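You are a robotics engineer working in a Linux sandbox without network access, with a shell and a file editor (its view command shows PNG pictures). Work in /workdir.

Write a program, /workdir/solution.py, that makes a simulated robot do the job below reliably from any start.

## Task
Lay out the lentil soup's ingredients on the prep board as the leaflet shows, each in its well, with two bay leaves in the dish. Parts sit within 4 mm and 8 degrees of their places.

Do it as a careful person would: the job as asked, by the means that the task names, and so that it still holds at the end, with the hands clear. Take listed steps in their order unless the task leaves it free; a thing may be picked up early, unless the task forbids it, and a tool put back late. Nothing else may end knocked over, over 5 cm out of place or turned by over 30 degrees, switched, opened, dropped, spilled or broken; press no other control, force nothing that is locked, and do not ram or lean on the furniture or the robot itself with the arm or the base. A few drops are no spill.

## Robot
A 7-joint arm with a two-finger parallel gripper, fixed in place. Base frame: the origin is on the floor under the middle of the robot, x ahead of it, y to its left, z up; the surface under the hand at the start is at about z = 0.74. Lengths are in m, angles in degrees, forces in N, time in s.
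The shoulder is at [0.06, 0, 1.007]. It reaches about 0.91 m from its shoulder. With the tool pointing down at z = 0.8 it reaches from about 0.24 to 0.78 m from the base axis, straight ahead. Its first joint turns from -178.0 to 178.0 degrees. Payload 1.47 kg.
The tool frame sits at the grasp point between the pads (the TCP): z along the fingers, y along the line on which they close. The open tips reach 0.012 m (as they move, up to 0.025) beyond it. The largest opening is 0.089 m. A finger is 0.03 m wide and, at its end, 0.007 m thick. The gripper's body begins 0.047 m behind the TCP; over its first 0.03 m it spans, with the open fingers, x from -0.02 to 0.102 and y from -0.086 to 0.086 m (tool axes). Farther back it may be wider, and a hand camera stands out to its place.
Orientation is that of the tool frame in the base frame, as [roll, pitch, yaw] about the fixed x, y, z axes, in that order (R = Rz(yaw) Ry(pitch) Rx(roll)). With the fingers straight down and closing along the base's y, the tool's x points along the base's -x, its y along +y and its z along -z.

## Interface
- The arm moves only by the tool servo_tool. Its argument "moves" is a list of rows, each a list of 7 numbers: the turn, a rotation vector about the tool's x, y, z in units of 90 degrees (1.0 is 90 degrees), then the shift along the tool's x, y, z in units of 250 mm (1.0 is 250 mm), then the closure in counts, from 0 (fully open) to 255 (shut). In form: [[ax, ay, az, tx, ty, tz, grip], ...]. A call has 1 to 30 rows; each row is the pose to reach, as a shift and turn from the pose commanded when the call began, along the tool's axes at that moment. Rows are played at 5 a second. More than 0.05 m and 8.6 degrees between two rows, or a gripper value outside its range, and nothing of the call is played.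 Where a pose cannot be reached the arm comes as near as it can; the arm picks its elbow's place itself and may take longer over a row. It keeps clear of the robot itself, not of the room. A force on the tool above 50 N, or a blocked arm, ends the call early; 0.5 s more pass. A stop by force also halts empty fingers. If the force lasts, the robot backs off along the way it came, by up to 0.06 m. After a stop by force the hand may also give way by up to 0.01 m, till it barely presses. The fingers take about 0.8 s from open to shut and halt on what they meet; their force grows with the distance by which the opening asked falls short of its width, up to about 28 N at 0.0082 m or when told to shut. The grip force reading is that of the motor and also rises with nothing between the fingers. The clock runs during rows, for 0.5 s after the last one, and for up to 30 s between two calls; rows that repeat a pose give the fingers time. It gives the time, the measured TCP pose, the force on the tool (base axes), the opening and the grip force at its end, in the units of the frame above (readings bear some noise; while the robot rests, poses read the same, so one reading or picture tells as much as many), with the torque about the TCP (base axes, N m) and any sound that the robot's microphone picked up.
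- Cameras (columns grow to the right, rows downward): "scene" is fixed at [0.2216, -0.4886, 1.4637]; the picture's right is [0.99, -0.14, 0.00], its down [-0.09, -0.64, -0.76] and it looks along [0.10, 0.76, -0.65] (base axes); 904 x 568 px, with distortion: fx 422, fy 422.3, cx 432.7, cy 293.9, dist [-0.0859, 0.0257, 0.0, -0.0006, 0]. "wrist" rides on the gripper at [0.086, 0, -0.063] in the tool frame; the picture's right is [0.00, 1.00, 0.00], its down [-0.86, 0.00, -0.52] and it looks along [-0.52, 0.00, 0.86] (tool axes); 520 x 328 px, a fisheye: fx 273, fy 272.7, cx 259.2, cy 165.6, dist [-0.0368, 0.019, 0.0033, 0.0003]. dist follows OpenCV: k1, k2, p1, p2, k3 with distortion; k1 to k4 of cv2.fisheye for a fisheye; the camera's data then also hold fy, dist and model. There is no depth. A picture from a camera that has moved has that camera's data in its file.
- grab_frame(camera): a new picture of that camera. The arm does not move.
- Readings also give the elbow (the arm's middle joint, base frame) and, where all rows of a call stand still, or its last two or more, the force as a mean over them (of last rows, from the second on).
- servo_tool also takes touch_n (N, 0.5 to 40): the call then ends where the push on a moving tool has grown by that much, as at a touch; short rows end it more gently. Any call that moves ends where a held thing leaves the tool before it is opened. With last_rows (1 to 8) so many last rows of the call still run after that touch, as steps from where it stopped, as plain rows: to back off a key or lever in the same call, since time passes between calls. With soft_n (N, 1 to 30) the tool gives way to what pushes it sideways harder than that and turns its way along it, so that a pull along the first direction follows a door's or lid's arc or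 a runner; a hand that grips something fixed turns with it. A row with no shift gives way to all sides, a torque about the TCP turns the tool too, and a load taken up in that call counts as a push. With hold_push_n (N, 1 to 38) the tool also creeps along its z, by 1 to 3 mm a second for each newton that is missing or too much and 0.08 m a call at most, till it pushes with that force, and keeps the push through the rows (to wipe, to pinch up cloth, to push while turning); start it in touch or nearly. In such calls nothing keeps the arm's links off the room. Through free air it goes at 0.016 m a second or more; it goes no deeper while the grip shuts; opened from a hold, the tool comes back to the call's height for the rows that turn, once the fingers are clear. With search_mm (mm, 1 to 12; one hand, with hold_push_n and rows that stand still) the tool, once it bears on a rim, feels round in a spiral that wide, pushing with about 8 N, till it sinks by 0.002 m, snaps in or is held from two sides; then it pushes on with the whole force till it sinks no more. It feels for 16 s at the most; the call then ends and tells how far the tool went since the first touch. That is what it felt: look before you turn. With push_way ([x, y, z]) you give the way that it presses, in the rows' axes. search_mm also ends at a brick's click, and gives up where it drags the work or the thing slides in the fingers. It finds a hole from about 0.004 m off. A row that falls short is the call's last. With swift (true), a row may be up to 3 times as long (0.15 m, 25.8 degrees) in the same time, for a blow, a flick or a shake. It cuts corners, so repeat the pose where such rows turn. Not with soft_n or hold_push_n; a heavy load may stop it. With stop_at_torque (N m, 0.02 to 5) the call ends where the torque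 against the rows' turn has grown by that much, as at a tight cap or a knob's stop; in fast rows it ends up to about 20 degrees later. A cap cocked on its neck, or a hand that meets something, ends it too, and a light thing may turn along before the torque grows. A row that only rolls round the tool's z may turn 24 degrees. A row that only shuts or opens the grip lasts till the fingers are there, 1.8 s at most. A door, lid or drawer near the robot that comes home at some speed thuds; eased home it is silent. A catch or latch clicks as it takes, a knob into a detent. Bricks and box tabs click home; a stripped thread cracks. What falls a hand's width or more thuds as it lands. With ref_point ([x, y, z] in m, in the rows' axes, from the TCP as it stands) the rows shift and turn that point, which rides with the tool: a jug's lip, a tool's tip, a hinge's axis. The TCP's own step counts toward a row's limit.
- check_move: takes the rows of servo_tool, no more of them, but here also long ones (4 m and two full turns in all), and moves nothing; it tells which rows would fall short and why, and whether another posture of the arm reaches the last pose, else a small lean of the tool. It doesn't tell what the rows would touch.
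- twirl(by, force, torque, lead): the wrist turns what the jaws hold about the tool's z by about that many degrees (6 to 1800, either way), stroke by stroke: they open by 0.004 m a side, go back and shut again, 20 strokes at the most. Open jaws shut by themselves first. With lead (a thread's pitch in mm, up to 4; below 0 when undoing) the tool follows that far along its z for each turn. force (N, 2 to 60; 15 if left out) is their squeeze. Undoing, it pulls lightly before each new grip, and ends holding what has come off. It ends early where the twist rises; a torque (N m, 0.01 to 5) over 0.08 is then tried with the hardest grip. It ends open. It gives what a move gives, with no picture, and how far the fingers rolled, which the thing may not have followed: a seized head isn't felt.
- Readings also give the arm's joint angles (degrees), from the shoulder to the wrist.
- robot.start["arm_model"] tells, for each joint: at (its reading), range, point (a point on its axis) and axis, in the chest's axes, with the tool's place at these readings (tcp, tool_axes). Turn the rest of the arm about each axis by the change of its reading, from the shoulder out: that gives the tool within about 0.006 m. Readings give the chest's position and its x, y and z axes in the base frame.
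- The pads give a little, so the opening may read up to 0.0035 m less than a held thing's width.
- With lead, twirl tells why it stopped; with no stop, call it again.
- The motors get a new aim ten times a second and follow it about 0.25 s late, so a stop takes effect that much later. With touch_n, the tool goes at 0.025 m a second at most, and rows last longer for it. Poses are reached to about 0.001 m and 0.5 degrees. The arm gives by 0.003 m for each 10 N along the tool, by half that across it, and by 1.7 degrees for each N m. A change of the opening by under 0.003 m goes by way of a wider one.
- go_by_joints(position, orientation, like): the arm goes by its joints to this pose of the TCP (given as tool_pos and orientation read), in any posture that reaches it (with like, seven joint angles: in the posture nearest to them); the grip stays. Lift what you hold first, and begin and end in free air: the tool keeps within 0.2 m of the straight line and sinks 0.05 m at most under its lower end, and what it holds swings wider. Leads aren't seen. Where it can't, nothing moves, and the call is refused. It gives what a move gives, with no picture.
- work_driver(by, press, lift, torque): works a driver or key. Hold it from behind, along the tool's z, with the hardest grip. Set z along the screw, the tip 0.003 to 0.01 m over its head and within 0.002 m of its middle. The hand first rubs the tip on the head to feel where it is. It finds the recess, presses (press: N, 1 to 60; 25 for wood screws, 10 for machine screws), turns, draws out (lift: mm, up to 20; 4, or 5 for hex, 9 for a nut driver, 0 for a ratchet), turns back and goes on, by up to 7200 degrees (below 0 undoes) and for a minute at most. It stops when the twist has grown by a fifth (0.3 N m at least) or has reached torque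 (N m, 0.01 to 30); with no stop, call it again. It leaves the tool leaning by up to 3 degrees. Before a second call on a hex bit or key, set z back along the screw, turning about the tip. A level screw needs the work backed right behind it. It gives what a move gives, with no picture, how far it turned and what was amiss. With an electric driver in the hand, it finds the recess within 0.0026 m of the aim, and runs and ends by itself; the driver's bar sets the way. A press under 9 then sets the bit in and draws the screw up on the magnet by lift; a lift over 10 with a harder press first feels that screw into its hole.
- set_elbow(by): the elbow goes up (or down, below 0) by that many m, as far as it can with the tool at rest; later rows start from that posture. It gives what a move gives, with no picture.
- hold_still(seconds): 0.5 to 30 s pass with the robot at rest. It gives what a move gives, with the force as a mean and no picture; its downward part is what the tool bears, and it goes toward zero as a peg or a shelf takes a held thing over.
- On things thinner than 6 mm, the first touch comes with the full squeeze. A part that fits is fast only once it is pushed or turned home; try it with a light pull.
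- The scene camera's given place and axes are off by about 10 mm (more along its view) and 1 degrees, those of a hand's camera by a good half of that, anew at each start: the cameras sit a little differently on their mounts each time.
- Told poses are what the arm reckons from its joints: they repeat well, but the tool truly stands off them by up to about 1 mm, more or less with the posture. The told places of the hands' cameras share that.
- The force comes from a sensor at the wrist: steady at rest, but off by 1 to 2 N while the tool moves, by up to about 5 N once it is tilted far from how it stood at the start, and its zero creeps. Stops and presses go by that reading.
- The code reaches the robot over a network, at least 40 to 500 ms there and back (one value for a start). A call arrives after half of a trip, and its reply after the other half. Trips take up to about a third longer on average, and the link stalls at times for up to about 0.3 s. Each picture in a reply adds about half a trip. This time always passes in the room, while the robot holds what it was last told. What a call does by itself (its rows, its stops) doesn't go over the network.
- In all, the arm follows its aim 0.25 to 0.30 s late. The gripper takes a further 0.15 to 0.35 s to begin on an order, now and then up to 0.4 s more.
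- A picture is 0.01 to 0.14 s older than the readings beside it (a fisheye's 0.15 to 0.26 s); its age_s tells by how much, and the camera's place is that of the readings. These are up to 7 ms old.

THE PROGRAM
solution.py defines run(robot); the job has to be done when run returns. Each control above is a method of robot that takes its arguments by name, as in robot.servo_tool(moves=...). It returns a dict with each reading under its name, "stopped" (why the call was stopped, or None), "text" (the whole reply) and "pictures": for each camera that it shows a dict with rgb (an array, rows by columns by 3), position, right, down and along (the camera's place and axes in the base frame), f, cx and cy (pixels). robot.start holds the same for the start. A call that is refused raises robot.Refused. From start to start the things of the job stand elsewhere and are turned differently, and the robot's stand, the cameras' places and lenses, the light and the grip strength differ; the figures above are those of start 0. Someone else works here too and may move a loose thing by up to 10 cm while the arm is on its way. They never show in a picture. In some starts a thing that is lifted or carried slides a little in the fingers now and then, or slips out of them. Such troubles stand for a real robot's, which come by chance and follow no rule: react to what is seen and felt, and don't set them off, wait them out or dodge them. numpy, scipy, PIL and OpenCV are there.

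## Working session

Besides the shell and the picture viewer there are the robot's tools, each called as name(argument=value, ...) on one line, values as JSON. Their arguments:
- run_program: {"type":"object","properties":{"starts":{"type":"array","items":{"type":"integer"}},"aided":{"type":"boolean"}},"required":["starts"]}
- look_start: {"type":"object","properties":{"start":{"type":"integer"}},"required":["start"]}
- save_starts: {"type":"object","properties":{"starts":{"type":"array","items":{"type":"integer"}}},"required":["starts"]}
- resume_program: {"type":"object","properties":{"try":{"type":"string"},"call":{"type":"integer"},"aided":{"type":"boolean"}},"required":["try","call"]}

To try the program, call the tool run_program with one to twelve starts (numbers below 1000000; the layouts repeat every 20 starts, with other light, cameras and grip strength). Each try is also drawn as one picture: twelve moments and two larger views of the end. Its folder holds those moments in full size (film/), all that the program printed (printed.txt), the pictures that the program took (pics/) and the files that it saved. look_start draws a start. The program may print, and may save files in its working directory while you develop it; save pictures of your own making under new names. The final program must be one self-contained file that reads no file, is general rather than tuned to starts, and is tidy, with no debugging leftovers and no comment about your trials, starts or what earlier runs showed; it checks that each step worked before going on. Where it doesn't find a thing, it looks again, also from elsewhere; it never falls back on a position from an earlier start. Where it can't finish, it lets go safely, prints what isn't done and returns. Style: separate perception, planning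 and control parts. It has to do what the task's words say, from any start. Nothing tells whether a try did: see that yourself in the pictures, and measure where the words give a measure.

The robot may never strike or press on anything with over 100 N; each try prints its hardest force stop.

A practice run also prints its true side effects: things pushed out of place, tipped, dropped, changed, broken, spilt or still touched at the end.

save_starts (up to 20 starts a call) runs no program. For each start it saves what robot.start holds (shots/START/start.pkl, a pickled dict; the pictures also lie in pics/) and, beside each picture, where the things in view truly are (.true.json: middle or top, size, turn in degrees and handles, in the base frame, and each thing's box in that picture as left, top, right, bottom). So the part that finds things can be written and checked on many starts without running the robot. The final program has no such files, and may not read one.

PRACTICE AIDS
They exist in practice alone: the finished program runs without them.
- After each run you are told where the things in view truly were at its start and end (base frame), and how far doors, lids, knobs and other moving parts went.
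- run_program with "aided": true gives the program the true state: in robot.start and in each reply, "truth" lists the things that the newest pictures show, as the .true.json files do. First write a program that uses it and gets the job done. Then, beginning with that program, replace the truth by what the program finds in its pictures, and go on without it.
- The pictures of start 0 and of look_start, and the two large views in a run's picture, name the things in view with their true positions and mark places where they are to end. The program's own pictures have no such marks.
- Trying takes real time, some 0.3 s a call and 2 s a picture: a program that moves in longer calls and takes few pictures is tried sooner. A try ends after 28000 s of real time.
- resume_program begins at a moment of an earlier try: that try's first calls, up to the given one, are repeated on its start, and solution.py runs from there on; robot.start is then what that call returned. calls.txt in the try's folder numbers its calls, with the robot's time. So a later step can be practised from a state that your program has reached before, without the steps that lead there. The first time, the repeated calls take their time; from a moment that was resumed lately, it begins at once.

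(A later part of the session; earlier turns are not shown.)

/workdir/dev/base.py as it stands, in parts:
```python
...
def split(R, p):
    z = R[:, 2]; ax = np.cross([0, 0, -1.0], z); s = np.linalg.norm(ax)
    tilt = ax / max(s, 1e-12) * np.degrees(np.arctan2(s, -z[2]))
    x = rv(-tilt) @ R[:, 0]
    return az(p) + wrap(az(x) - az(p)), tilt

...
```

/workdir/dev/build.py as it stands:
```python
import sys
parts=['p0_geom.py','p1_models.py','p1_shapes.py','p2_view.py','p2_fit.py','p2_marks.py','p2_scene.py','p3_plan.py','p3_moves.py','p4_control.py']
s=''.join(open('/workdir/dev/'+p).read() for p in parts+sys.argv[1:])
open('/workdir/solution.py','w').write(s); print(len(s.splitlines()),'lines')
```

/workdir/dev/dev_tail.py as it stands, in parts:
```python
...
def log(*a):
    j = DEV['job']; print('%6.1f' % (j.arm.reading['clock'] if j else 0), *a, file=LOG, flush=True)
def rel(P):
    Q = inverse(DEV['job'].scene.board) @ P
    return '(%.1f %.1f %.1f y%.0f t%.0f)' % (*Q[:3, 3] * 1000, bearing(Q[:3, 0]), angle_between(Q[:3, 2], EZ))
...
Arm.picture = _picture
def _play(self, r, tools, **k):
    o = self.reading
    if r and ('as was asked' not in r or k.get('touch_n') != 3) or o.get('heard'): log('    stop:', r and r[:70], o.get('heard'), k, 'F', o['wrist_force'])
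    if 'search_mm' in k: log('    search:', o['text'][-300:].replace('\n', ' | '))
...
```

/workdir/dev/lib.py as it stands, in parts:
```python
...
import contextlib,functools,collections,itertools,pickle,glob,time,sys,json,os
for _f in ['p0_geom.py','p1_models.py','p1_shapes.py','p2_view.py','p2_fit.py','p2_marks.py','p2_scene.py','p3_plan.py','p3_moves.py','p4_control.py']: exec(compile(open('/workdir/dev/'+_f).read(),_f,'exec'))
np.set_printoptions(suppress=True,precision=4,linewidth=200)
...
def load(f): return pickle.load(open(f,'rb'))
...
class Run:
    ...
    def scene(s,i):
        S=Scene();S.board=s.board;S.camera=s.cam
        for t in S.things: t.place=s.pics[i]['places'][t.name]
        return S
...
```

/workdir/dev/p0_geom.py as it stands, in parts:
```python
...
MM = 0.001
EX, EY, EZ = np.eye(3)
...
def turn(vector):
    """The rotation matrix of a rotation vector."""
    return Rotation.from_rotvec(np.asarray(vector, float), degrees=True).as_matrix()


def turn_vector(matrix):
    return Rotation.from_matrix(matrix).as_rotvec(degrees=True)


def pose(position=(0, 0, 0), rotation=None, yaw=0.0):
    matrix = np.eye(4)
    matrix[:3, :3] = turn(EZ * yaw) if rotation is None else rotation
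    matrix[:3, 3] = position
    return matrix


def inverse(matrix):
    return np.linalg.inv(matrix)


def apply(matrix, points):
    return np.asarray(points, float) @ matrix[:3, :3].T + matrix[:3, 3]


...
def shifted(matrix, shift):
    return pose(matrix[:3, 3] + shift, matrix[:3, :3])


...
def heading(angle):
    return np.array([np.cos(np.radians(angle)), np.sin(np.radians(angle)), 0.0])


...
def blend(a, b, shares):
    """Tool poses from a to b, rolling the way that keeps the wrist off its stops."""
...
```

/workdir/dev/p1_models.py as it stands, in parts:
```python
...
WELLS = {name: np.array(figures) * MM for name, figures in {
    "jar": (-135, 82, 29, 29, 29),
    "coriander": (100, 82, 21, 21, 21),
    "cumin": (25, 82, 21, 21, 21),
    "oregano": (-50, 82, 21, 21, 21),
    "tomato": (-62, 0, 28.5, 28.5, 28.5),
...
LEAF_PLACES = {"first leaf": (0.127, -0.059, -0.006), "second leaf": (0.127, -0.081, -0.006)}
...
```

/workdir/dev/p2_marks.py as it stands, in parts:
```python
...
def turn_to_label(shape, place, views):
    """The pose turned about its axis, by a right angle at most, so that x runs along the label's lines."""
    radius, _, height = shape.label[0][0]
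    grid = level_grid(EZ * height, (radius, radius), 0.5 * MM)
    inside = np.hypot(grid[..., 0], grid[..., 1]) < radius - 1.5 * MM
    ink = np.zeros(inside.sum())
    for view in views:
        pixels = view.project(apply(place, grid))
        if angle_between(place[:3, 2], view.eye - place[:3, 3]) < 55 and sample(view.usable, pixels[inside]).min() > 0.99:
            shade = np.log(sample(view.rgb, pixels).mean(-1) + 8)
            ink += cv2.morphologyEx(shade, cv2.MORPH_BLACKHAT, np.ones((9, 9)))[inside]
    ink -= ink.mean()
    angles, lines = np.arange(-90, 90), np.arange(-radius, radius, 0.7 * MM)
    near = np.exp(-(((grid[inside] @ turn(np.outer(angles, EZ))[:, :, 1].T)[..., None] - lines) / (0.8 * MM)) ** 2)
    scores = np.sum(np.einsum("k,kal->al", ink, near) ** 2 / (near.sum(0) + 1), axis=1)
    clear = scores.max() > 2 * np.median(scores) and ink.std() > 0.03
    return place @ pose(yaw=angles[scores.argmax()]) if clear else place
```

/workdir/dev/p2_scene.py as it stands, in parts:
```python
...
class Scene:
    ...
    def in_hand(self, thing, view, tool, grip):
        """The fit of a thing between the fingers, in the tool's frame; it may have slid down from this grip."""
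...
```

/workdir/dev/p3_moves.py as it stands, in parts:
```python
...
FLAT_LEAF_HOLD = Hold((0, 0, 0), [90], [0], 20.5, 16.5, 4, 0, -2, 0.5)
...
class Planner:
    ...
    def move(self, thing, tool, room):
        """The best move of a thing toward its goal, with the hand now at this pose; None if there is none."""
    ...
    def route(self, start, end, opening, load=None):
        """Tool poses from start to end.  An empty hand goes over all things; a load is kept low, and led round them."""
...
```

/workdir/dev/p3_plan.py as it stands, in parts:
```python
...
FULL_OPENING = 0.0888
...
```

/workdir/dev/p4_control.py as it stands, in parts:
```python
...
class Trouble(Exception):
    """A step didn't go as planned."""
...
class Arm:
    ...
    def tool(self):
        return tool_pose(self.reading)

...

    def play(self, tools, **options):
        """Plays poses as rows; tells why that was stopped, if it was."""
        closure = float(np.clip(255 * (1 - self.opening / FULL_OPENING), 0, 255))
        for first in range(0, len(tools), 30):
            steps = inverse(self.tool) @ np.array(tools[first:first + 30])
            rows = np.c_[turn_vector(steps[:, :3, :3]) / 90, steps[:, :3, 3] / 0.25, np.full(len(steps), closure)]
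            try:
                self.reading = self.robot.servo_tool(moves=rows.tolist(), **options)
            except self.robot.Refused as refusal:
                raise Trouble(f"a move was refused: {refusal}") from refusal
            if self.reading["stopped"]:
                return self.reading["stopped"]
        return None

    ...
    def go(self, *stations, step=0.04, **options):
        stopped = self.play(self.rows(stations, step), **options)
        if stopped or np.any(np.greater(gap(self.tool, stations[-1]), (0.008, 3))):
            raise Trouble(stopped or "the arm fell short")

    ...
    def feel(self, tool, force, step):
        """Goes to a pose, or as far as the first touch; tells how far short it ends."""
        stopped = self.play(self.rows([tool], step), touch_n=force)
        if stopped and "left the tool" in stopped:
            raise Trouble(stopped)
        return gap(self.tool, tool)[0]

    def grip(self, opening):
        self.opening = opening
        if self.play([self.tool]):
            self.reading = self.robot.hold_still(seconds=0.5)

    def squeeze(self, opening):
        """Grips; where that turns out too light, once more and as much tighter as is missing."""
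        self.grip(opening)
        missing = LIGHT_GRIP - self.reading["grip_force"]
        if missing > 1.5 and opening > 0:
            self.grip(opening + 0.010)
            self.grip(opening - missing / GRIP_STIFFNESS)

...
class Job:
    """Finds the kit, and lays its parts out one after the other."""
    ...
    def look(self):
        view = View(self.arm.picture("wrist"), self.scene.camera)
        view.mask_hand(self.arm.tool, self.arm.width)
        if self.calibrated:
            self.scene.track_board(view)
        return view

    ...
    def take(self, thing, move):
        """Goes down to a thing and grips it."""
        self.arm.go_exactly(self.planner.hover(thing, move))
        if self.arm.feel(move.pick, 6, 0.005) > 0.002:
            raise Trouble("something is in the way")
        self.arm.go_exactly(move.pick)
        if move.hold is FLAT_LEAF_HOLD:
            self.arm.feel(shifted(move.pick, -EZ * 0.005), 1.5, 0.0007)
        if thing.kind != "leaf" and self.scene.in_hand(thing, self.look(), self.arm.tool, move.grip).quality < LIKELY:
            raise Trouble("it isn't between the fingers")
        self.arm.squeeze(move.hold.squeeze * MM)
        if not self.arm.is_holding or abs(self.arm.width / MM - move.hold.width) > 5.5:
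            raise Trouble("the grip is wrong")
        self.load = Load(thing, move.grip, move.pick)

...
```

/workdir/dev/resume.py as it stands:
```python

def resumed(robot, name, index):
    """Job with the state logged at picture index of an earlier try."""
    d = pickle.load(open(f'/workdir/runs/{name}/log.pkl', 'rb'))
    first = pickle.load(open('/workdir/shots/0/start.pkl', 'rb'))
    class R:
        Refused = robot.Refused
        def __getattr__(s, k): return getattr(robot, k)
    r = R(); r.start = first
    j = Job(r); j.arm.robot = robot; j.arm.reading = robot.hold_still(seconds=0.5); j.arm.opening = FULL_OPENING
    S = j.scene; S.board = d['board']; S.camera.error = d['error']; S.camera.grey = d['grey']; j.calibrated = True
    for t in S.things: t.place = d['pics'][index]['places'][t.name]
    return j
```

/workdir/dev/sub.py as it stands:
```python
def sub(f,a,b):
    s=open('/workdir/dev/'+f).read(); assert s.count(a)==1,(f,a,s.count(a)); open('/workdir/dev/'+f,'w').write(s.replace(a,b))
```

resume_program(try="019_start41", call=276, aided=true)

```text
start 41: the program ran to its end; ended at 722 s after 14 calls; force stops 0; side effects: prep leaf is still touched; picture: runs/022_start41/film.png
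truly, at the start (base frame, m): prep board middle [0.528, 0.222, 0.762], turned -45.0 degrees; sausage link middle [0.199, 0.452, 0.766], turned 41.0 degrees; squash quarter middle [0.415, 0.491, 0.772], turned -37.0 degrees; baby potato middle [0.219, 0.374, 0.772], turned 25.0 degrees; baby potato middle [0.293, 0.334, 0.772], turned 60.0 degrees; pearl onion middle [0.323, 0.568, 0.778], turned -25.0 degrees; salad tomato middle [0.323, 0.434, 0.774], turned -45.0 degrees; lentil jar middle [0.786, 0.119, 0.795], turned -45.0 degrees; oregano tin middle [0.829, -0.036, 0.771], turned -45.0 degrees; cumin tin middle [0.712, 0.059, 0.771], turned -45.0 degrees; coriander tin middle [0.853, 0.059, 0.771], turned -45.0 degrees; herb dish middle [0.643, -0.034, 0.766], turned -45.0 degrees; fresh bay leaf middle [0.708, -0.121, 0.787], turned -50.0 degrees; fresh bay leaf middle [0.736, -0.15, 0.787], turned -50.0 degrees; slate board middle [0.528, 0.222, 0.759], turned -45.0 degrees; recipe leaflet middle [0.72, 0.458, 0.873], turned -44.0 degrees
truly, at the end (base frame, m): prep board middle [0.528, 0.222, 0.762], turned -45.0 degrees; squash quarter middle [0.489, 0.146, 0.78], turned -44.0 degrees; baby potato middle [0.539, 0.221, 0.78], turned -45.0 degrees; salad tomato middle [0.484, 0.266, 0.782], turned -45.0 degrees; herb dish middle [0.569, 0.082, 0.774], turned -44.0 degrees; fresh bay leaf middle [0.576, 0.091, 0.766], turned -43.0 degrees; fresh bay leaf middle [0.736, -0.15, 0.788], turned -57.0 degrees; paprika tin middle [0.772, 0.013, 0.771], turned -45.0 degrees; slate board middle [0.528, 0.222, 0.759], turned -45.0 degrees
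```

```bash
cd /workdir; d=$(ls -d runs/0*_start41 | tail -1); echo $d; grep -v "END\|grip " $d/log.txt | cut -c1-200
```

```text
runs/022_start41
 709.0 start w 31.6 0.1 [0.3, 0.3, 0.0] leaf in tool [-3.   4.4 35.3] yaw -51.0 tilt 77 (405.2 -119.7 50.7 y90 t172)
 711.0 0 w 0.0 22.8 [-6.1, 3.8, 2.9] leaf in tool [-3.1  5.3 34.1] yaw -144.0 tilt 91 (401.8 -119.3 50.6 y90 t172)
 713.4 32 w 32.0 0.0 [-2.4, 3.1, -1.3] leaf in tool [-3.2 10.9 31.7] yaw -61.0 tilt 76 (400.1 -118.3 48.4 y90 t172)
 715.8 0 w 0.0 21.9 [-1.2, 1.8, 0.7] leaf in tool [-2.9  7.1 34.2] yaw -156.0 tilt 91 (401.1 -118.9 50.7 y90 t172)
 717.8 32 w 32.0 0.2 [-2.3, 3.2, -0.5] leaf in tool [-3.4 10.3 31.5] yaw -59.0 tilt 76 (400.0 -118.7 48.3 y90 t172)
 719.6 0 w 0.0 21.8 [-1.8, 1.6, 1.2] leaf in tool [-3.3  6.1 34.3] yaw -156.0 tilt 91 (401.3 -119.3 50.9 y90 t172)
 721.6 open w 32.0 0.1 [-2.4, 3.2, -0.9] leaf in tool [-3.9 10.2 31.8] yaw -57.0 tilt 76 (400.1 -118.2 48.6 y90 t172)
```

```bash
cd /workdir/dev; python3 - <<'EOF'
from sub import sub
sub('p4_control.py','''    def play(self, tools, **options):
        """Plays poses as rows; tells why that was stopped, if it was."""
        closure = float(np.clip(255 * (1 - self.opening / FULL_OPENING), 0, 255))
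        for first in range(0, len(tools), 30):
            steps = inverse(self.tool) @ np.array(tools[first:first + 30])
            rows = np.c_[turn_vector(steps[:, :3, :3]) / 90, steps[:, :3, 3] / 0.25, np.full(len(steps), closure)]
''','''    def play(self, tools, wider=0.0, **options):
        """Plays poses as rows, each with the fingers by so much wider; tells why that was stopped, if it was."""
        closures = np.clip(255 * (1 - (np.full(len(tools), self.opening) + wider) / FULL_OPENING), 0, 255)
        for first in range(0, len(tools), 30):
            steps = inverse(self.tool) @ np.array(tools[first:first + 30])
            rows = np.c_[turn_vector(steps[:, :3, :3]) / 90, steps[:, :3, 3] / 0.25, closures[first:first + 30]]
''')
sub('p4_control.py','''    def squeeze(self, opening):''','''    def close_slowly(self, opening, tool):
        """Narrows the opening row by row, on the way to a pose."""
        count = max(int((self.opening - opening) / 0.0031), 1)
        wider, self.opening = np.linspace(self.opening - opening, 0, count + 1)[1:], opening
        self.play([*blend(self.tool, tool, np.arange(1, count + 3) / (count + 2)), tool], np.r_[wider, 0, 0, 0])

    def squeeze(self, opening):''')
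sub('p4_control.py','''        if move.hold is FLAT_LEAF_HOLD:
            self.arm.feel(shifted(move.pick, -EZ * 0.005), 1.5, 0.0007)
        if thing.kind != "leaf" and self.scene.in_hand(''','''        if thing.in_rack:  # rising fingers stand a leaning leaf up without jamming it in its slot
            self.arm.go(shifted(move.pick, -EZ * 0.005), step=0.005)
            self.arm.close_slowly(0.006, move.pick)
        elif thing.kind == "leaf":
            self.arm.feel(shifted(move.pick, -EZ * 0.005), 1.5, 0.0007)
        elif self.scene.in_hand(''')
sub('dev_tail.py','def _play(self, r, tools, **k):','def _play(self, r, tools, *a, **k):')
EOF
cat > x6.py <<'EOF'

def experiment(robot):
    j = resumed(robot, '019_start41', 72); a = j.arm; S = j.scene; a.opening = 0.032; t = S.parts[-1]
    def state(tag):
        j.look(); x = min([x for x in DEV['truth'] if x['name'] == 'fresh bay leaf'], key=lambda x: np.linalg.norm(a.tool[:3, 3] - x['centre']))
        log(tag, 'w %.1f' % (a.width * 1000), a.reading['grip_force'], a.reading['wrist_force'], 'leaf in tool', np.round(apply(inverse(a.tool), x['centre']) * 1000, 1), 'yaw', x['yaw'], 'tilt', x['tilt'], rel(a.tool))
    pick = a.tool
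    for k in range(5):
        a.go(shifted(pick, -EZ * 0.005), step=0.005); a.close_slowly(0.006, pick); state('narrow'); a.grip(0); state('shut'); a.grip(0.032)
    a.grip(0); state('fast')
EOF
python3 build.py dev_tail.py resume.py x6.py
```

```text
1878 lines
```

resume_program(try="019_start41", call=276, aided=true)

```text
start 41: the program ran to its end; ended at 758 s after 33 calls; force stops 0; side effects: prep leaf is still touched; picture: runs/023_start41/film.png
truly, at the start (base frame, m): prep board middle [0.528, 0.222, 0.762], turned -45.0 degrees; sausage link middle [0.199, 0.452, 0.766], turned 41.0 degrees; squash quarter middle [0.415, 0.491, 0.772], turned -37.0 degrees; baby potato middle [0.219, 0.374, 0.772], turned 25.0 degrees; baby potato middle [0.293, 0.334, 0.772], turned 60.0 degrees; pearl onion middle [0.323, 0.568, 0.778], turned -25.0 degrees; salad tomato middle [0.323, 0.434, 0.774], turned -45.0 degrees; lentil jar middle [0.786, 0.119, 0.795], turned -45.0 degrees; oregano tin middle [0.829, -0.036, 0.771], turned -45.0 degrees; cumin tin middle [0.712, 0.059, 0.771], turned -45.0 degrees; coriander tin middle [0.853, 0.059, 0.771], turned -45.0 degrees; herb dish middle [0.643, -0.034, 0.766], turned -45.0 degrees; fresh bay leaf middle [0.708, -0.121, 0.787], turned -50.0 degrees; fresh bay leaf middle [0.736, -0.15, 0.787], turned -50.0 degrees; slate board middle [0.528, 0.222, 0.759], turned -45.0 degrees; recipe leaflet middle [0.72, 0.458, 0.873], turned -44.0 degrees
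truly, at the end (base frame, m): prep board middle [0.528, 0.222, 0.762], turned -45.0 degrees; squash quarter middle [0.489, 0.146, 0.78], turned -44.0 degrees; baby potato middle [0.539, 0.221, 0.78], turned -45.0 degrees; salad tomato middle [0.484, 0.266, 0.782], turned -45.0 degrees; herb dish middle [0.568, 0.082, 0.774], turned -44.0 degrees; fresh bay leaf middle [0.576, 0.091, 0.766], turned -43.0 degrees; fresh bay leaf middle [0.731, -0.148, 0.785], turned -128.0 degrees; paprika tin middle [0.772, 0.013, 0.771], turned -45.0 degrees; slate board middle [0.528, 0.222, 0.759], turned -45.0 degrees
```

```bash
cd /workdir; d=$(ls -d runs/0*_start41 | tail -1); echo $d; grep -v "END\|grip " $d/log.txt | cut -c1-200
```

```text
runs/023_start41
 714.5 narrow w 6.4 0.0 [0.3, 0.3, 0.0] leaf in tool [-3.7  0.3 34.2] yaw -65.0 tilt 83 (405.8 -119.6 50.7 y90 t172)
 716.3 shut w 2.0 24.1 [0.4, 0.1, 0.2] leaf in tool [-3.6 -1.2 34.3] yaw -92.0 tilt 86 (405.9 -119.6 50.8 y90 t172)
 723.5 narrow w 5.6 0.1 [0.3, 0.3, -0.1] leaf in tool [-3.8  0.9 34.6] yaw -90.0 tilt 84 (405.3 -119.5 51.1 y90 t172)
 725.5 shut w 2.0 23.4 [0.3, 0.3, -0.2] leaf in tool [-2.9 -0.9 34.8] yaw -103.0 tilt 86 (405.6 -120.4 51.1 y90 t172)
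 733.3 narrow w 5.6 0.0 [0.2, 0.0, -0.2] leaf in tool [-3.4  1.  35.4] yaw -100.0 tilt 84 (405.0 -120.1 50.8 y89 t172)
 735.1 shut w 2.0 23.7 [0.2, 0.1, -0.2] leaf in tool [-3.2 -0.5 34.4] yaw -115.0 tilt 87 (405.0 -120.1 50.8 y89 t172)
 742.6 narrow w 6.4 0.1 [0.4, 0.2, 0.0] leaf in tool [-6.1  0.4 34.3] yaw -110.0 tilt 84 (405.7 -118.6 50.1 y90 t172)
 744.4 shut w 2.0 23.9 [0.4, 0.1, 0.2] leaf in tool [-6.2 -1.  35.4] yaw -124.0 tilt 87 (405.7 -118.6 50.2 y90 t172)
 752.2 narrow w 5.2 0.1 [0.5, 0.1, 0.0] leaf in tool [-5.5  0.2 37.2] yaw -123.0 tilt 85 (405.1 -120.0 50.9 y89 t172)
 754.0 shut w 2.0 23.8 [0.4, 0.2, 0.0] leaf in tool [-4.7 -0.5 36.4] yaw -127.0 tilt 87 (405.1 -120.0 51.0 y89 t172)
 757.8 fast w 2.0 23.4 [0.4, 0.2, 0.0] leaf in tool [-4.8 -0.5 37.4] yaw -128.0 tilt 88 (405.1 -120.0 51.0 y89 t172)
```

```bash
cd /workdir/dev; python3 - <<'EOF'
from sub import sub
sub('p2_marks.py','''    angles, lines = np.arange(-90, 90), np.arange(-radius, radius, 0.7 * MM)
    near = np.exp(-(((grid[inside] @ turn(np.outer(angles, EZ))[:, :, 1].T)[..., None] - lines) / (0.8 * MM)) ** 2)
    scores = np.sum(np.einsum("k,kal->al", ink, near) ** 2 / (near.sum(0) + 1), axis=1)
    clear = scores.max() > 2 * np.median(scores) and ink.std() > 0.03
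    return place @ pose(yaw=angles[scores.argmax()]) if clear else place''','''    angles, lines, scores = range(-90, 90), np.arange(-radius, radius, 0.7 * MM), []
    for angle in angles:
        near = np.exp(-(np.subtract.outer(grid[inside] @ heading(angle + 90), lines) / (0.8 * MM)) ** 2)
        scores.append(np.sum((ink @ near) ** 2 / (near.sum(0) + 1)))
    clear = max(scores) > 2 * np.median(scores) and ink.std() > 0.03
    return place @ pose(yaw=angles[np.argmax(scores)]) if clear else place''')
EOF
python3 t27.py | tail -1; cd ../runs; for x in "42 squash" "41 onion" "43 second.potato"; do set -- $x; echo S$1; awk "/== $2/{f=1} f{print} /  done/{if(f)exit}" 019_start$1/log.txt | grep -v "plan\|local\|feel" | cut -c1-150; done; for s in 42 47 50 43; do grep "examine.*leaf\|TROUBLE" 019_start$s/log.txt | cut -c1-150; done
```

```text
examine peak RSS 280 now 218 traced peak 147
S42
 455.0 == squash
 460.9     follow #47 squash 0.57 (-270.6 110.6 -1.0 y9 t0) TRUE(-271.0 108.8 -0.2 y9 t0)
 467.2     inhand #48 q0.57 [ 0.4 -0.8 -1.5] [-0. -0.  0.] (-270.9 110.1 0.2 y9 t0) TRUE(-271.0 108.8 -0.2 y9 t0)
 468.9     grip 35.2 -> 37.6 6.8 N
 488.0     inhand #49 q0.35 [-0.5  0.3  2.4] [-0. -0. -0.] (27.2 -82.8 32.2 y0 t0) TRUE(25.8 -83.3 34.6 y1 t4)
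 493.6     residual (np.float64(0.0008965960377071988), np.float64(0.04213860047819452))
 498.5     grip 47.2 -> 47.5 0.0 N
 508.5     examine #51 squash [0.6, 0.56, 0.56] (25.4 -82.7 8.3 y-1 t1) TRUE(25.8 -81.9 7.6 y1 t0)
 508.5     sits True [1.7 0.7 0.5]
 508.5   done
S41
 322.0 == onion
 328.2     follow #32 onion 0.91 (-390.1 101.5 1.1 y-0 t0) TRUE(-389.5 100.9 1.6 y20 t0)
 333.4     inhand #33 q0.84 [-0.1  0.2  0.6] [-0.  0. -0.] (-389.8 101.3 0.7 y-0 t0) TRUE(-389.5 100.9 1.6 y20 t0)
 335.2     grip 46.2 -> 49.2 7.4 N
 349.3     inhand #34 q0.75 [-0.3 -0.4  1.3] [ 0.  0. -0.] (-135.9 -0.6 33.3 y-0 t0) TRUE(-135.4 -0.4 34.6 y19 t0)
 357.6     grip 59.2 -> 59.2 0.0 N
 367.9     examine #36 onion [0.81, 0.84, 0.83] (-135.7 0.8 8.8 y-0 t0) TRUE(-135.3 1.0 9.6 y19 t0)
 367.9     sits True [1.3 0.  0.1]
 367.9   done
S43
 436.2 == second potato
 441.8     follow #42 second potato 0.78 (-246.1 -83.9 -0.5 y105 t0) TRUE(-247.3 -84.2 0.2 y104 t5)
 453.3     residual (np.float64(0.0010113991014549196), np.float64(0.1320180682749339))
 453.3     inhand #43 q0.76 [-0.2  0.5 -0.2] [-0.  0.  0.] (-246.5 -84.0 0.1 y105 t0) TRUE(-247.3 -84.2 0.2 y104 t5)
 455.8     grip 38.5 -> 42.8 13.0 N
 474.3     inhand #44 q0.67 [0.3 0.  0.7] [-0.  0.  0.] (78.5 16.5 33.8 y0 t0) TRUE(77.5 17.3 34.0 y-1 t6)
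 480.8     residual (np.float64(0.000974889021583058), np.float64(0.08113716386472623))
 485.8     grip 52.8 -> 52.8 0.1 N
 496.0     examine #46 second potato [0.78] (77.8 12.1 6.8 y-1 t6) TRUE(77.5 13.1 8.0 y-2 t8)
 496.0     sits False [4.  1.2 5.7]
 502.0     follow #47 second potato 0.78 (77.8 12.2 6.6 y1 t6) TRUE(77.5 13.1 8.0 y-2 t8)
 507.7     inhand #48 q0.62 [ 0.   0.  -0.7] [ 0. -0. -0.] (77.3 12.3 7.3 y1 t6) TRUE(77.5 13.1 8.0 y-2 t8)
 510.9     grip 38.5 -> 42.4 10.8 N
 514.5     inhand #49 q0.68 [ 0.1 -0.2 -0.8] [ 0. -0. -0.] (77.8 16.0 34.1 y0 t0) TRUE(77.5 15.9 35.0 y-2 t5)
 521.0     residual (np.float64(0.0010012982784140285), np.float64(0.1461011885272579))
 525.8     grip 52.4 -> 52.4 0.0 N
 536.6     examine #51 second potato [0.77] (77.8 14.3 7.5 y0 t3) TRUE(76.8 15.2 8.0 y-2 t5)
 536.6     sits True [1.7 0.  2.6]
 536.6   done
 659.0     examine #69 first leaf [0.85, 0.81, 0.74] (122.6 -59.8 -7.4 y4 t0) TRUE(122.8 -59.4 -6.5 y5 t3)
 680.4     examine #71 first leaf [0.84, 0.87, 0.73] (126.4 -58.4 -6.8 y0 t0) TRUE(127.1 -58.0 -6.5 y1 t3)
 736.2     examine #77 second leaf [0.85, 0.84, 0.77] (126.6 -80.7 -7.1 y2 t0) TRUE(126.9 -80.6 -6.5 y3 t3)
 630.6     examine #69 first leaf [0.83, 0.8, 0.71] (128.8 -60.2 -7.1 y2 t0) TRUE(128.5 -59.5 -6.5 y2 t3)
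 684.2     examine #75 second leaf [0.8, 0.75, 0.66] (128.4 -81.2 -6.7 y2 t0) TRUE(128.5 -80.7 -6.6 y2 t3)
 653.3     examine #69 first leaf [0.84, 0.83, 0.38] (124.7 -61.0 -6.2 y1 t0) TRUE(124.2 -60.8 -5.8 y1 t3)
 708.7     examine #75 second leaf [0.82, 0.82, 0.6] (125.9 -82.2 -6.6 y2 t0) TRUE(126.1 -81.3 -5.8 y1 t3)
 765.7     examine #74 first leaf [0.85, 0.81, 0.73] (122.0 -60.4 -6.7 y4 t0) TRUE(121.3 -60.2 -6.1 y3 t3)
 788.5     examine #76 first leaf [0.86, 0.82, 0.72] (125.7 -58.6 -6.3 y-0 t0) TRUE(125.6 -58.8 -6.1 y-1 t3)
 845.2     examine #82 second leaf [0.84, 0.83, 0.73] (122.2 -82.3 -6.3 y-1 t0) TRUE(121.8 -82.1 -6.1 y-2 t3)
 868.6     examine #84 second leaf [0.84, 0.8, 0.72] (126.9 -81.2 -6.3 y-0 t0) TRUE(126.8 -81.4 -6.1 y-1 t3)
```

```bash
cd /workdir/dev; cat > x7.py <<'EOF'

import os
START = int(os.getcwd().split('start')[-1]) if 'start' in os.getcwd() else -1
_rng = np.random.default_rng(START); _names = [*WELLS, *LEAF_PLACES]
DROPS = {_names[(START * 4 + k * 3) % 13] for k in range(4)}; DEV['cap'] = 2000
_carry = Job.carry
def _drop_carry(self, tool, extra=0.0):
    name = self.load.thing.name
    if name not in DROPS or extra: return _carry(self, tool, extra)
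    DROPS.discard(name); a = self.arm
    *stations, end = self.planner.route(a.tool, tool, a.width, self.load)
    a.go(stations[0], step=0.008)
    n = int(_rng.uniform(0.1, 1.0) * len(stations)) + 1
    a.go(*stations[:n], step=0.02, touch_n=4)
    log('DROP', name, rel(a.tool @ self.load.grip)); o = a.opening
    a.grip(a.width + 0.006); a.reading = a.robot.hold_still(seconds=0.5); a.grip(o if o > 0 else 0.0)
    if name == 'dish' or name == 'jar':
        if a.is_holding: log('  (caught again)')
    raise Trouble('dropped on purpose')
Job.carry = _drop_carry
EOF
python3 build.py dev_tail.py x7.py
```

```text
1876 lines
```

run_program(starts=[52,53,54,55,56,57,58,59,60,61], aided=true)

```text
start 52: the program ran to its end; ended at 1023 s after 405 calls; force stops 0; side effects: none; picture: runs/024_start52/film.png
truly, at the start (base frame, m): prep board middle [0.528, 0.222, 0.762], turned -45.0 degrees; sausage link middle [0.199, 0.452, 0.766], turned 41.0 degrees; squash quarter middle [0.415, 0.491, 0.772], turned -37.0 degrees; baby potato middle [0.219, 0.374, 0.772], turned 25.0 degrees; baby potato middle [0.293, 0.334, 0.772], turned 60.0 degrees; pearl onion middle [0.323, 0.568, 0.778], turned -25.0 degrees; salad tomato middle [0.323, 0.434, 0.774], turned -45.0 degrees; lentil jar middle [0.786, 0.119, 0.795], turned -45.0 degrees; oregano tin middle [0.829, -0.036, 0.771], turned -45.0 degrees; cumin tin middle [0.712, 0.059, 0.771], turned -45.0 degrees; coriander tin middle [0.853, 0.059, 0.771], turned -45.0 degrees; herb dish middle [0.643, -0.034, 0.766], turned -45.0 degrees; fresh bay leaf middle [0.708, -0.121, 0.787], turned -50.0 degrees; fresh bay leaf middle [0.736, -0.15, 0.787], turned -50.0 degrees; slate board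 middle [0.528, 0.222, 0.759], turned -45.0 degrees; paprika tin middle [0.772, 0.013, 0.771], turned -45.0 degrees
truly, at the end (base frame, m): prep board middle [0.528, 0.222, 0.762], turned -45.0 degrees; sausage link middle [0.401, 0.236, 0.774], turned -45.0 degrees; squash quarter middle [0.489, 0.144, 0.78], turned -45.0 degrees; baby potato middle [0.538, 0.221, 0.78], turned -45.0 degrees; baby potato middle [0.595, 0.179, 0.78], turned -47.0 degrees; pearl onion middle [0.432, 0.317, 0.786], turned -25.0 degrees; salad tomato middle [0.485, 0.266, 0.782], turned -45.0 degrees; lentil jar middle [0.491, 0.376, 0.803], turned -46.0 degrees; oregano tin middle [0.55, 0.315, 0.779], turned -45.0 degrees; cumin tin middle [0.604, 0.262, 0.779], turned -46.0 degrees; coriander tin middle [0.657, 0.209, 0.779], turned -45.0 degrees; herb dish middle [0.569, 0.082, 0.774], turned -45.0 degrees; fresh bay leaf middle [0.575, 0.09, 0.766], turned -47.0 degrees; fresh bay leaf middle [0.561, 0.074, 0.766], turned -45.0 degrees; slate board middle [0.528, 0.222, 0.759], turned -45.0 degrees; recipe leaflet middle [0.747, 0.44, 0.873], turned -48.0 degrees
All parts are in their places.

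start 53: the program ran to its end; ended at 848 s after 351 calls; force stops 0; side effects: none; picture: runs/024_start53/film.png
truly, at the start (base frame, m): prep board middle [0.528, 0.222, 0.762], turned -45.0 degrees; sausage link middle [0.199, 0.452, 0.766], turned 41.0 degrees; squash quarter middle [0.415, 0.491, 0.772], turned -37.0 degrees; baby potato middle [0.218, 0.374, 0.772], turned 25.0 degrees; baby potato middle [0.293, 0.334, 0.772], turned 60.0 degrees; pearl onion middle [0.323, 0.568, 0.778], turned -25.0 degrees; salad tomato middle [0.323, 0.434, 0.774], turned -45.0 degrees; lentil jar middle [0.786, 0.119, 0.795], turned -45.0 degrees; oregano tin middle [0.829, -0.036, 0.771], turned -45.0 degrees; cumin tin middle [0.712, 0.059, 0.771], turned -45.0 degrees; coriander tin middle [0.853, 0.059, 0.771], turned -45.0 degrees; herb dish middle [0.643, -0.034, 0.766], turned -45.0 degrees; fresh bay leaf middle [0.708, -0.121, 0.787], turned -50.0 degrees; fresh bay leaf middle [0.736, -0.149, 0.787], turned -50.0 degrees; slate board middle [0.528, 0.222, 0.759], turned -45.0 degrees; recipe leaflet middle [0.721, 0.466, 0.873], turned -48.0 degrees
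truly, at the end (base frame, m): prep board middle [0.528, 0.222, 0.762], turned -45.0 degrees; sausage link middle [0.402, 0.236, 0.774], turned -46.0 degrees; squash quarter middle [0.489, 0.145, 0.78], turned -45.0 degrees; baby potato middle [0.538, 0.22, 0.78], turned -46.0 degrees; baby potato middle [0.595, 0.178, 0.78], turned -46.0 degrees; pearl onion middle [0.323, 0.568, 0.778], turned -25.0 degrees; salad tomato middle [0.434, 0.316, 0.786], turned -38.0 degrees; lentil jar middle [0.491, 0.375, 0.803], turned -45.0 degrees; oregano tin middle [0.55, 0.316, 0.779], turned -46.0 degrees; cumin tin middle [0.603, 0.262, 0.779], turned -45.0 degrees; coriander tin middle [0.657, 0.209, 0.779], turned -45.0 degrees; herb dish middle [0.568, 0.083, 0.774], turned -47.0 degrees; fresh bay leaf middle [0.575, 0.089, 0.766], turned -46.0 degrees; fresh bay leaf middle [0.559, 0.074, 0.766], turned -48.0 degrees; slate board middle [0.528, 0.222, 0.759], turned -45.0 degrees; recipe leaflet middle [0.721, 0.466, 0.873], turned -48.0 degrees
Not done: tomato: there is no way to hold it; onion: there is no way to hold it

start 54: the program ran to its end; ended at 1070 s after 479 calls; force stops 0; side effects: none; picture: runs/024_start54/film.png
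truly, at the start (base frame, m): prep board middle [0.528, 0.222, 0.762], turned -45.0 degrees; sausage link middle [0.199, 0.452, 0.766], turned 41.0 degrees; squash quarter middle [0.415, 0.491, 0.772], turned -37.0 degrees; baby potato middle [0.219, 0.374, 0.772], turned 25.0 degrees; baby potato middle [0.293, 0.334, 0.772], turned 60.0 degrees; pearl onion middle [0.323, 0.568, 0.778], turned -25.0 degrees; salad tomato middle [0.323, 0.434, 0.774], turned -45.0 degrees; lentil jar middle [0.786, 0.119, 0.795], turned -45.0 degrees; oregano tin middle [0.829, -0.036, 0.771], turned -45.0 degrees; cumin tin middle [0.712, 0.059, 0.771], turned -45.0 degrees; coriander tin middle [0.853, 0.059, 0.771], turned -45.0 degrees; herb dish middle [0.643, -0.034, 0.766], turned -45.0 degrees; fresh bay leaf middle [0.708, -0.121, 0.787], turned -50.0 degrees; fresh bay leaf middle [0.736, -0.15, 0.787], turned -50.0 degrees; slate board middle [0.528, 0.222, 0.759], turned -45.0 degrees
truly, at the end (base frame, m): prep board middle [0.528, 0.222, 0.762], turned -45.0 degrees; sausage link middle [0.402, 0.235, 0.774], turned -45.0 degrees; squash quarter middle [0.49, 0.144, 0.78], turned -46.0 degrees; baby potato middle [0.538, 0.22, 0.78], turned -48.0 degrees; baby potato middle [0.595, 0.178, 0.78], turned -47.0 degrees; pearl onion middle [0.433, 0.317, 0.786], turned -25.0 degrees; salad tomato middle [0.485, 0.266, 0.782], turned -58.0 degrees; lentil jar middle [0.491, 0.376, 0.803], turned -45.0 degrees; oregano tin middle [0.551, 0.315, 0.779], turned -45.0 degrees; cumin tin middle [0.604, 0.262, 0.779], turned -45.0 degrees; coriander tin middle [0.657, 0.209, 0.779], turned -44.0 degrees; herb dish middle [0.569, 0.082, 0.774], turned -45.0 degrees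; fresh bay leaf middle [0.576, 0.09, 0.766], turned -45.0 degrees; fresh bay leaf middle [0.56, 0.075, 0.766], turned -45.0 degrees; slate board middle [0.528, 0.222, 0.759], turned -45.0 degrees; recipe leaflet middle [0.75, 0.431, 0.873], turned -43.0 degrees
All parts are in their places.

start 55: the program ran to its end; ended at 1058 s after 384 calls; force stops 0; side effects: none; picture: runs/024_start55/film.png
truly, at the start (base frame, m): prep board middle [0.543, 0.224, 0.762], turned -45.0 degrees; sausage link middle [0.213, 0.454, 0.766], turned 41.0 degrees; squash quarter middle [0.429, 0.493, 0.772], turned -37.0 degrees; baby potato middle [0.233, 0.376, 0.772], turned 25.0 degrees; baby potato middle [0.307, 0.336, 0.772], turned 60.0 degrees; pearl onion middle [0.337, 0.57, 0.778], turned -25.0 degrees; salad tomato middle [0.337, 0.436, 0.774], turned -45.0 degrees; lentil jar middle [0.801, 0.122, 0.795], turned -45.0 degrees; oregano tin middle [0.844, -0.033, 0.771], turned -45.0 degrees; cumin tin middle [0.727, 0.062, 0.771], turned -45.0 degrees; coriander tin middle [0.868, 0.062, 0.771], turned -45.0 degrees; herb dish middle [0.658, -0.032, 0.766], turned -45.0 degrees; fresh bay leaf middle [0.723, -0.118, 0.787], turned -50.0 degrees; fresh bay leaf middle [0.751, -0.147, 0.787], turned -49.0 degrees; slate board middle [0.543, 0.224, 0.759], turned -45.0 degrees
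truly, at the end (base frame, m): prep board middle [0.543, 0.224, 0.762], turned -45.0 degrees; sausage link middle [0.416, 0.237, 0.774], turned -45.0 degrees; squash quarter middle [0.504, 0.146, 0.78], turned -45.0 degrees; baby potato middle [0.552, 0.223, 0.78], turned -45.0 degrees; baby potato middle [0.609, 0.181, 0.78], turned -48.0 degrees; pearl onion middle [0.447, 0.32, 0.786], turned -32.0 degrees; salad tomato middle [0.499, 0.268, 0.782], turned -50.0 degrees; lentil jar middle [0.505, 0.378, 0.803], turned -46.0 degrees; oregano tin middle [0.566, 0.318, 0.779], turned -44.0 degrees; cumin tin middle [0.618, 0.265, 0.779], turned -46.0 degrees; coriander tin middle [0.671, 0.212, 0.779], turned -46.0 degrees; herb dish middle [0.583, 0.085, 0.774], turned -43.0 degrees; fresh bay leaf middle [0.59, 0.092, 0.766], turned -46.0 degrees; fresh bay leaf middle [0.745, -0.066, 0.754], turned -56.0 degrees; slate board middle [0.543, 0.224, 0.759], turned -45.0 degrees; recipe leaflet middle [0.743, 0.437, 0.873], turned -45.0 degrees
Not done: second leaf: there is no way to hold it

start 56: the program ran to its end; ended at 1429 s after 691 calls; force stops 0; side effects: none; picture: runs/024_start56/film.png
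truly, at the start (base frame, m): prep board middle [0.528, 0.222, 0.762], turned -45.0 degrees; sausage link middle [0.199, 0.452, 0.766], turned 41.0 degrees; squash quarter middle [0.415, 0.491, 0.772], turned -37.0 degrees; baby potato middle [0.219, 0.374, 0.772], turned 25.0 degrees; baby potato middle [0.293, 0.334, 0.772], turned 60.0 degrees; pearl onion middle [0.323, 0.568, 0.778], turned -25.0 degrees; salad tomato middle [0.323, 0.434, 0.774], turned -45.0 degrees; lentil jar middle [0.786, 0.119, 0.795], turned -45.0 degrees; oregano tin middle [0.829, -0.036, 0.771], turned -45.0 degrees; cumin tin middle [0.712, 0.059, 0.771], turned -45.0 degrees; coriander tin middle [0.853, 0.059, 0.771], turned -45.0 degrees; herb dish middle [0.643, -0.034, 0.766], turned -45.0 degrees; fresh bay leaf middle [0.708, -0.121, 0.787], turned -50.0 degrees; fresh bay leaf middle [0.736, -0.15, 0.787], turned -50.0 degrees; slate board middle [0.528, 0.222, 0.759], turned -45.0 degrees; paprika tin middle [0.772, 0.013, 0.771], turned -45.0 degrees
truly, at the end (base frame, m): prep board middle [0.528, 0.222, 0.762], turned -45.0 degrees; sausage link middle [0.402, 0.236, 0.774], turned -45.0 degrees; squash quarter middle [0.489, 0.144, 0.78], turned -46.0 degrees; baby potato middle [0.539, 0.221, 0.78], turned -46.0 degrees; baby potato middle [0.596, 0.179, 0.78], turned -49.0 degrees; pearl onion middle [0.432, 0.317, 0.786], turned -25.0 degrees; salad tomato middle [0.485, 0.266, 0.782], turned -45.0 degrees; lentil jar middle [0.491, 0.376, 0.803], turned -45.0 degrees; oregano tin middle [0.551, 0.315, 0.779], turned -45.0 degrees; cumin tin middle [0.604, 0.262, 0.779], turned -45.0 degrees; coriander tin middle [0.658, 0.209, 0.779], turned -46.0 degrees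; herb dish middle [0.569, 0.083, 0.774], turned -45.0 degrees; fresh bay leaf middle [0.578, 0.088, 0.766], turned -45.0 degrees; fresh bay leaf middle [0.561, 0.075, 0.766], turned -47.0 degrees; slate board middle [0.528, 0.222, 0.759], turned -45.0 degrees; recipe leaflet middle [0.751, 0.444, 0.873], turned -44.0 degrees
All parts are in their places.

start 57: the program ran to its end; ended at 1041 s after 396 calls; force stops 0; side effects: none; picture: runs/024_start57/film.png
truly, at the start (base frame, m): prep board middle [0.528, 0.222, 0.762], turned -45.0 degrees; sausage link middle [0.199, 0.452, 0.766], turned 41.0 degrees; squash quarter middle [0.415, 0.491, 0.772], turned -37.0 degrees; baby potato middle [0.219, 0.374, 0.772], turned 25.0 degrees; baby potato middle [0.293, 0.334, 0.772], turned 60.0 degrees; pearl onion middle [0.323, 0.568, 0.778], turned -25.0 degrees; salad tomato middle [0.323, 0.434, 0.774], turned -45.0 degrees; lentil jar middle [0.786, 0.119, 0.795], turned -45.0 degrees; oregano tin middle [0.829, -0.036, 0.771], turned -45.0 degrees; cumin tin middle [0.712, 0.059, 0.771], turned -45.0 degrees; coriander tin middle [0.853, 0.059, 0.771], turned -45.0 degrees; herb dish middle [0.643, -0.034, 0.766], turned -45.0 degrees; fresh bay leaf middle [0.708, -0.121, 0.787], turned -50.0 degrees; fresh bay leaf middle [0.736, -0.15, 0.787], turned -50.0 degrees; slate board middle [0.528, 0.222, 0.759], turned -45.0 degrees; paprika tin middle [0.772, 0.013, 0.771], turned -45.0 degrees
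truly, at the end (base frame, m): prep board middle [0.528, 0.222, 0.762], turned -45.0 degrees; sausage link middle [0.401, 0.235, 0.774], turned -45.0 degrees; squash quarter middle [0.489, 0.144, 0.78], turned -46.0 degrees; baby potato middle [0.538, 0.22, 0.78], turned -45.0 degrees; baby potato middle [0.595, 0.179, 0.78], turned -48.0 degrees; pearl onion middle [0.433, 0.318, 0.786], turned -26.0 degrees; salad tomato middle [0.485, 0.266, 0.782], turned -45.0 degrees; lentil jar middle [0.491, 0.375, 0.803], turned -45.0 degrees; oregano tin middle [0.55, 0.315, 0.779], turned -45.0 degrees; cumin tin middle [0.604, 0.262, 0.779], turned -45.0 degrees; coriander tin middle [0.657, 0.209, 0.779], turned -42.0 degrees; herb dish middle [0.568, 0.083, 0.774], turned -42.0 degrees; fresh bay leaf middle [0.576, 0.088, 0.766], turned -47.0 degrees; fresh bay leaf middle [0.56, 0.074, 0.766], turned -45.0 degrees; slate board middle [0.528, 0.222, 0.759], turned -45.0 degrees; recipe leaflet middle [0.776, 0.399, 0.873], turned -43.0 degrees
All parts are in their places.

start 58: the program ran to its end; ended at 983 s after 421 calls; force stops 0; side effects: none; picture: runs/024_start58/film.png
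truly, at the start (base frame, m): prep board middle [0.528, 0.222, 0.762], turned -45.0 degrees; sausage link middle [0.199, 0.452, 0.766], turned 41.0 degrees; squash quarter middle [0.415, 0.491, 0.772], turned -37.0 degrees; baby potato middle [0.218, 0.374, 0.772], turned 25.0 degrees; baby potato middle [0.293, 0.334, 0.772], turned 60.0 degrees; pearl onion middle [0.323, 0.568, 0.778], turned -25.0 degrees; salad tomato middle [0.323, 0.434, 0.774], turned -45.0 degrees; lentil jar middle [0.786, 0.119, 0.795], turned -45.0 degrees; oregano tin middle [0.829, -0.036, 0.771], turned -45.0 degrees; cumin tin middle [0.712, 0.059, 0.771], turned -45.0 degrees; coriander tin middle [0.853, 0.059, 0.771], turned -45.0 degrees; herb dish middle [0.643, -0.034, 0.766], turned -45.0 degrees; fresh bay leaf middle [0.708, -0.121, 0.787], turned -50.0 degrees; fresh bay leaf middle [0.736, -0.149, 0.787], turned -50.0 degrees; slate board middle [0.528, 0.222, 0.759], turned -45.0 degrees
truly, at the end (base frame, m): prep board middle [0.528, 0.222, 0.762], turned -45.0 degrees; sausage link middle [0.199, 0.452, 0.766], turned 41.0 degrees; squash quarter middle [0.488, 0.145, 0.78], turned -44.0 degrees; baby potato middle [0.538, 0.221, 0.78], turned -46.0 degrees; baby potato middle [0.371, 0.26, 0.784], turned 17.0 degrees; pearl onion middle [0.432, 0.317, 0.786], turned -25.0 degrees; salad tomato middle [0.484, 0.266, 0.782], turned -168.0 degrees; lentil jar middle [0.491, 0.376, 0.803], turned -45.0 degrees; oregano tin middle [0.551, 0.315, 0.779], turned -44.0 degrees; cumin tin middle [0.604, 0.262, 0.779], turned -45.0 degrees; coriander tin middle [0.657, 0.209, 0.779], turned -45.0 degrees; herb dish middle [0.568, 0.082, 0.774], turned -44.0 degrees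; fresh bay leaf middle [0.576, 0.088, 0.766], turned -47.0 degrees; fresh bay leaf middle [0.559, 0.076, 0.766], turned -42.0 degrees; slate board middle [0.528, 0.222, 0.759], turned -45.0 degrees; recipe leaflet middle [0.76, 0.419, 0.873], turned -46.0 degrees
Not done: second potato: there is no way to hold it; sausage: there is no way to hold it

start 59: the program ran to its end; ended at 1238 s after 536 calls; force stops 0; side effects: none; picture: runs/024_start59/film.png
truly, at the start (base frame, m): prep board middle [0.528, 0.222, 0.762], turned -45.0 degrees; sausage link middle [0.199, 0.452, 0.766], turned 41.0 degrees; squash quarter middle [0.415, 0.491, 0.772], turned -37.0 degrees; baby potato middle [0.219, 0.374, 0.772], turned 25.0 degrees; baby potato middle [0.293, 0.334, 0.772], turned 60.0 degrees; pearl onion middle [0.323, 0.568, 0.778], turned -25.0 degrees; salad tomato middle [0.323, 0.434, 0.774], turned -45.0 degrees; lentil jar middle [0.786, 0.119, 0.795], turned -45.0 degrees; oregano tin middle [0.829, -0.036, 0.771], turned -45.0 degrees; cumin tin middle [0.712, 0.059, 0.771], turned -45.0 degrees; coriander tin middle [0.853, 0.059, 0.771], turned -45.0 degrees; herb dish middle [0.643, -0.034, 0.766], turned -45.0 degrees; fresh bay leaf middle [0.708, -0.121, 0.787], turned -50.0 degrees; fresh bay leaf middle [0.736, -0.15, 0.787], turned -50.0 degrees; slate board middle [0.528, 0.222, 0.759], turned -45.0 degrees
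truly, at the end (base frame, m): prep board middle [0.528, 0.222, 0.762], turned -45.0 degrees; sausage link middle [0.401, 0.235, 0.774], turned -45.0 degrees; squash quarter middle [0.488, 0.143, 0.78], turned -41.0 degrees; baby potato middle [0.539, 0.221, 0.78], turned -45.0 degrees; baby potato middle [0.594, 0.179, 0.78], turned -46.0 degrees; pearl onion middle [0.429, 0.317, 0.784], turned -149.0 degrees; salad tomato middle [0.485, 0.266, 0.782], turned -45.0 degrees; lentil jar middle [0.49, 0.374, 0.803], turned -45.0 degrees; oregano tin middle [0.551, 0.315, 0.779], turned -45.0 degrees; cumin tin middle [0.604, 0.262, 0.779], turned -46.0 degrees; coriander tin middle [0.657, 0.209, 0.779], turned -46.0 degrees; herb dish middle [0.568, 0.082, 0.774], turned -43.0 degrees; fresh bay leaf middle [0.575, 0.089, 0.766], turned -43.0 degrees; fresh bay leaf middle [0.56, 0.074, 0.766], turned -46.0 degrees; slate board middle [0.528, 0.222, 0.759], turned -45.0 degrees; recipe leaflet middle [0.744, 0.446, 0.873], turned -45.0 degrees
Not done: onion: there is no place to look from

start 60: the program ran to its end; ended at 1222 s after 536 calls; force stops 0; side effects: none; picture: runs/024_start60/film.png
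truly, at the start (base frame, m): prep board middle [0.528, 0.222, 0.762], turned -45.0 degrees; sausage link middle [0.199, 0.452, 0.766], turned 41.0 degrees; squash quarter middle [0.415, 0.491, 0.772], turned -37.0 degrees; baby potato middle [0.219, 0.374, 0.772], turned 25.0 degrees; baby potato middle [0.293, 0.334, 0.772], turned 60.0 degrees; pearl onion middle [0.323, 0.568, 0.778], turned -25.0 degrees; salad tomato middle [0.323, 0.434, 0.774], turned -45.0 degrees; lentil jar middle [0.786, 0.119, 0.795], turned -45.0 degrees; oregano tin middle [0.829, -0.036, 0.771], turned -45.0 degrees; cumin tin middle [0.712, 0.059, 0.771], turned -45.0 degrees; coriander tin middle [0.853, 0.059, 0.771], turned -45.0 degrees; herb dish middle [0.643, -0.034, 0.766], turned -45.0 degrees; fresh bay leaf middle [0.708, -0.121, 0.787], turned -50.0 degrees; fresh bay leaf middle [0.736, -0.15, 0.787], turned -50.0 degrees; slate board middle [0.528, 0.222, 0.759], turned -45.0 degrees
truly, at the end (base frame, m): prep board middle [0.528, 0.222, 0.762], turned -45.0 degrees; sausage link middle [0.402, 0.236, 0.774], turned -45.0 degrees; squash quarter middle [0.488, 0.145, 0.78], turned -43.0 degrees; baby potato middle [0.261, 0.357, 0.772], turned 44.0 degrees; baby potato middle [0.296, 0.332, 0.772], turned 58.0 degrees; pearl onion middle [0.433, 0.319, 0.786], turned -25.0 degrees; salad tomato middle [0.484, 0.267, 0.782], turned -45.0 degrees; lentil jar middle [0.491, 0.375, 0.803], turned -44.0 degrees; oregano tin middle [0.551, 0.315, 0.779], turned -45.0 degrees; cumin tin middle [0.603, 0.262, 0.779], turned -46.0 degrees; coriander tin middle [0.657, 0.209, 0.779], turned -45.0 degrees; herb dish middle [0.569, 0.082, 0.774], turned -45.0 degrees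; fresh bay leaf middle [0.576, 0.09, 0.766], turned -46.0 degrees; fresh bay leaf middle [0.577, 0.073, 0.767], turned 28.0 degrees; slate board middle [0.528, 0.222, 0.759], turned -45.0 degrees; paprika tin middle [0.772, 0.013, 0.771], turned -45.0 degrees
Not done: first potato: there is no way to hold it; second potato: there is no way to hold it; second leaf: it isn't found

start 61: the program ran to its end; ended at 1217 s after 452 calls; force stops 0; side effects: none; picture: runs/024_start61/film.png
truly, at the start (base frame, m): prep board middle [0.528, 0.222, 0.762], turned -45.0 degrees; sausage link middle [0.199, 0.452, 0.766], turned 41.0 degrees; squash quarter middle [0.415, 0.491, 0.772], turned -37.0 degrees; baby potato middle [0.219, 0.374, 0.772], turned 25.0 degrees; baby potato middle [0.293, 0.334, 0.772], turned 60.0 degrees; pearl onion middle [0.323, 0.568, 0.778], turned -25.0 degrees; salad tomato middle [0.323, 0.434, 0.774], turned -45.0 degrees; lentil jar middle [0.786, 0.119, 0.795], turned -45.0 degrees; oregano tin middle [0.829, -0.036, 0.771], turned -45.0 degrees; cumin tin middle [0.712, 0.059, 0.771], turned -45.0 degrees; coriander tin middle [0.853, 0.059, 0.771], turned -45.0 degrees; herb dish middle [0.643, -0.034, 0.766], turned -45.0 degrees; fresh bay leaf middle [0.708, -0.121, 0.787], turned -50.0 degrees; fresh bay leaf middle [0.736, -0.15, 0.787], turned -50.0 degrees
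truly, at the end (base frame, m): prep board middle [0.528, 0.222, 0.762], turned -45.0 degrees; sausage link middle [0.402, 0.235, 0.774], turned -45.0 degrees; squash quarter middle [0.489, 0.144, 0.78], turned -45.0 degrees; baby potato middle [0.537, 0.22, 0.78], turned -47.0 degrees; baby potato middle [0.595, 0.178, 0.78], turned -45.0 degrees; pearl onion middle [0.432, 0.318, 0.786], turned -25.0 degrees; salad tomato middle [0.483, 0.266, 0.782], turned -45.0 degrees; lentil jar middle [0.49, 0.376, 0.803], turned -44.0 degrees; oregano tin middle [0.551, 0.315, 0.779], turned -44.0 degrees; cumin tin middle [0.604, 0.262, 0.779], turned -45.0 degrees; coriander tin middle [0.657, 0.209, 0.779], turned -45.0 degrees; herb dish middle [0.568, 0.082, 0.774], turned -36.0 degrees; fresh bay leaf middle [0.574, 0.09, 0.766], turned -46.0 degrees; fresh bay leaf middle [0.559, 0.074, 0.766], turned -47.0 degrees; slate board middle [0.528, 0.222, 0.759], turned -45.0 degrees; recipe leaflet middle [0.72, 0.458, 0.873], turned -44.0 degrees
All parts are in their places.
```

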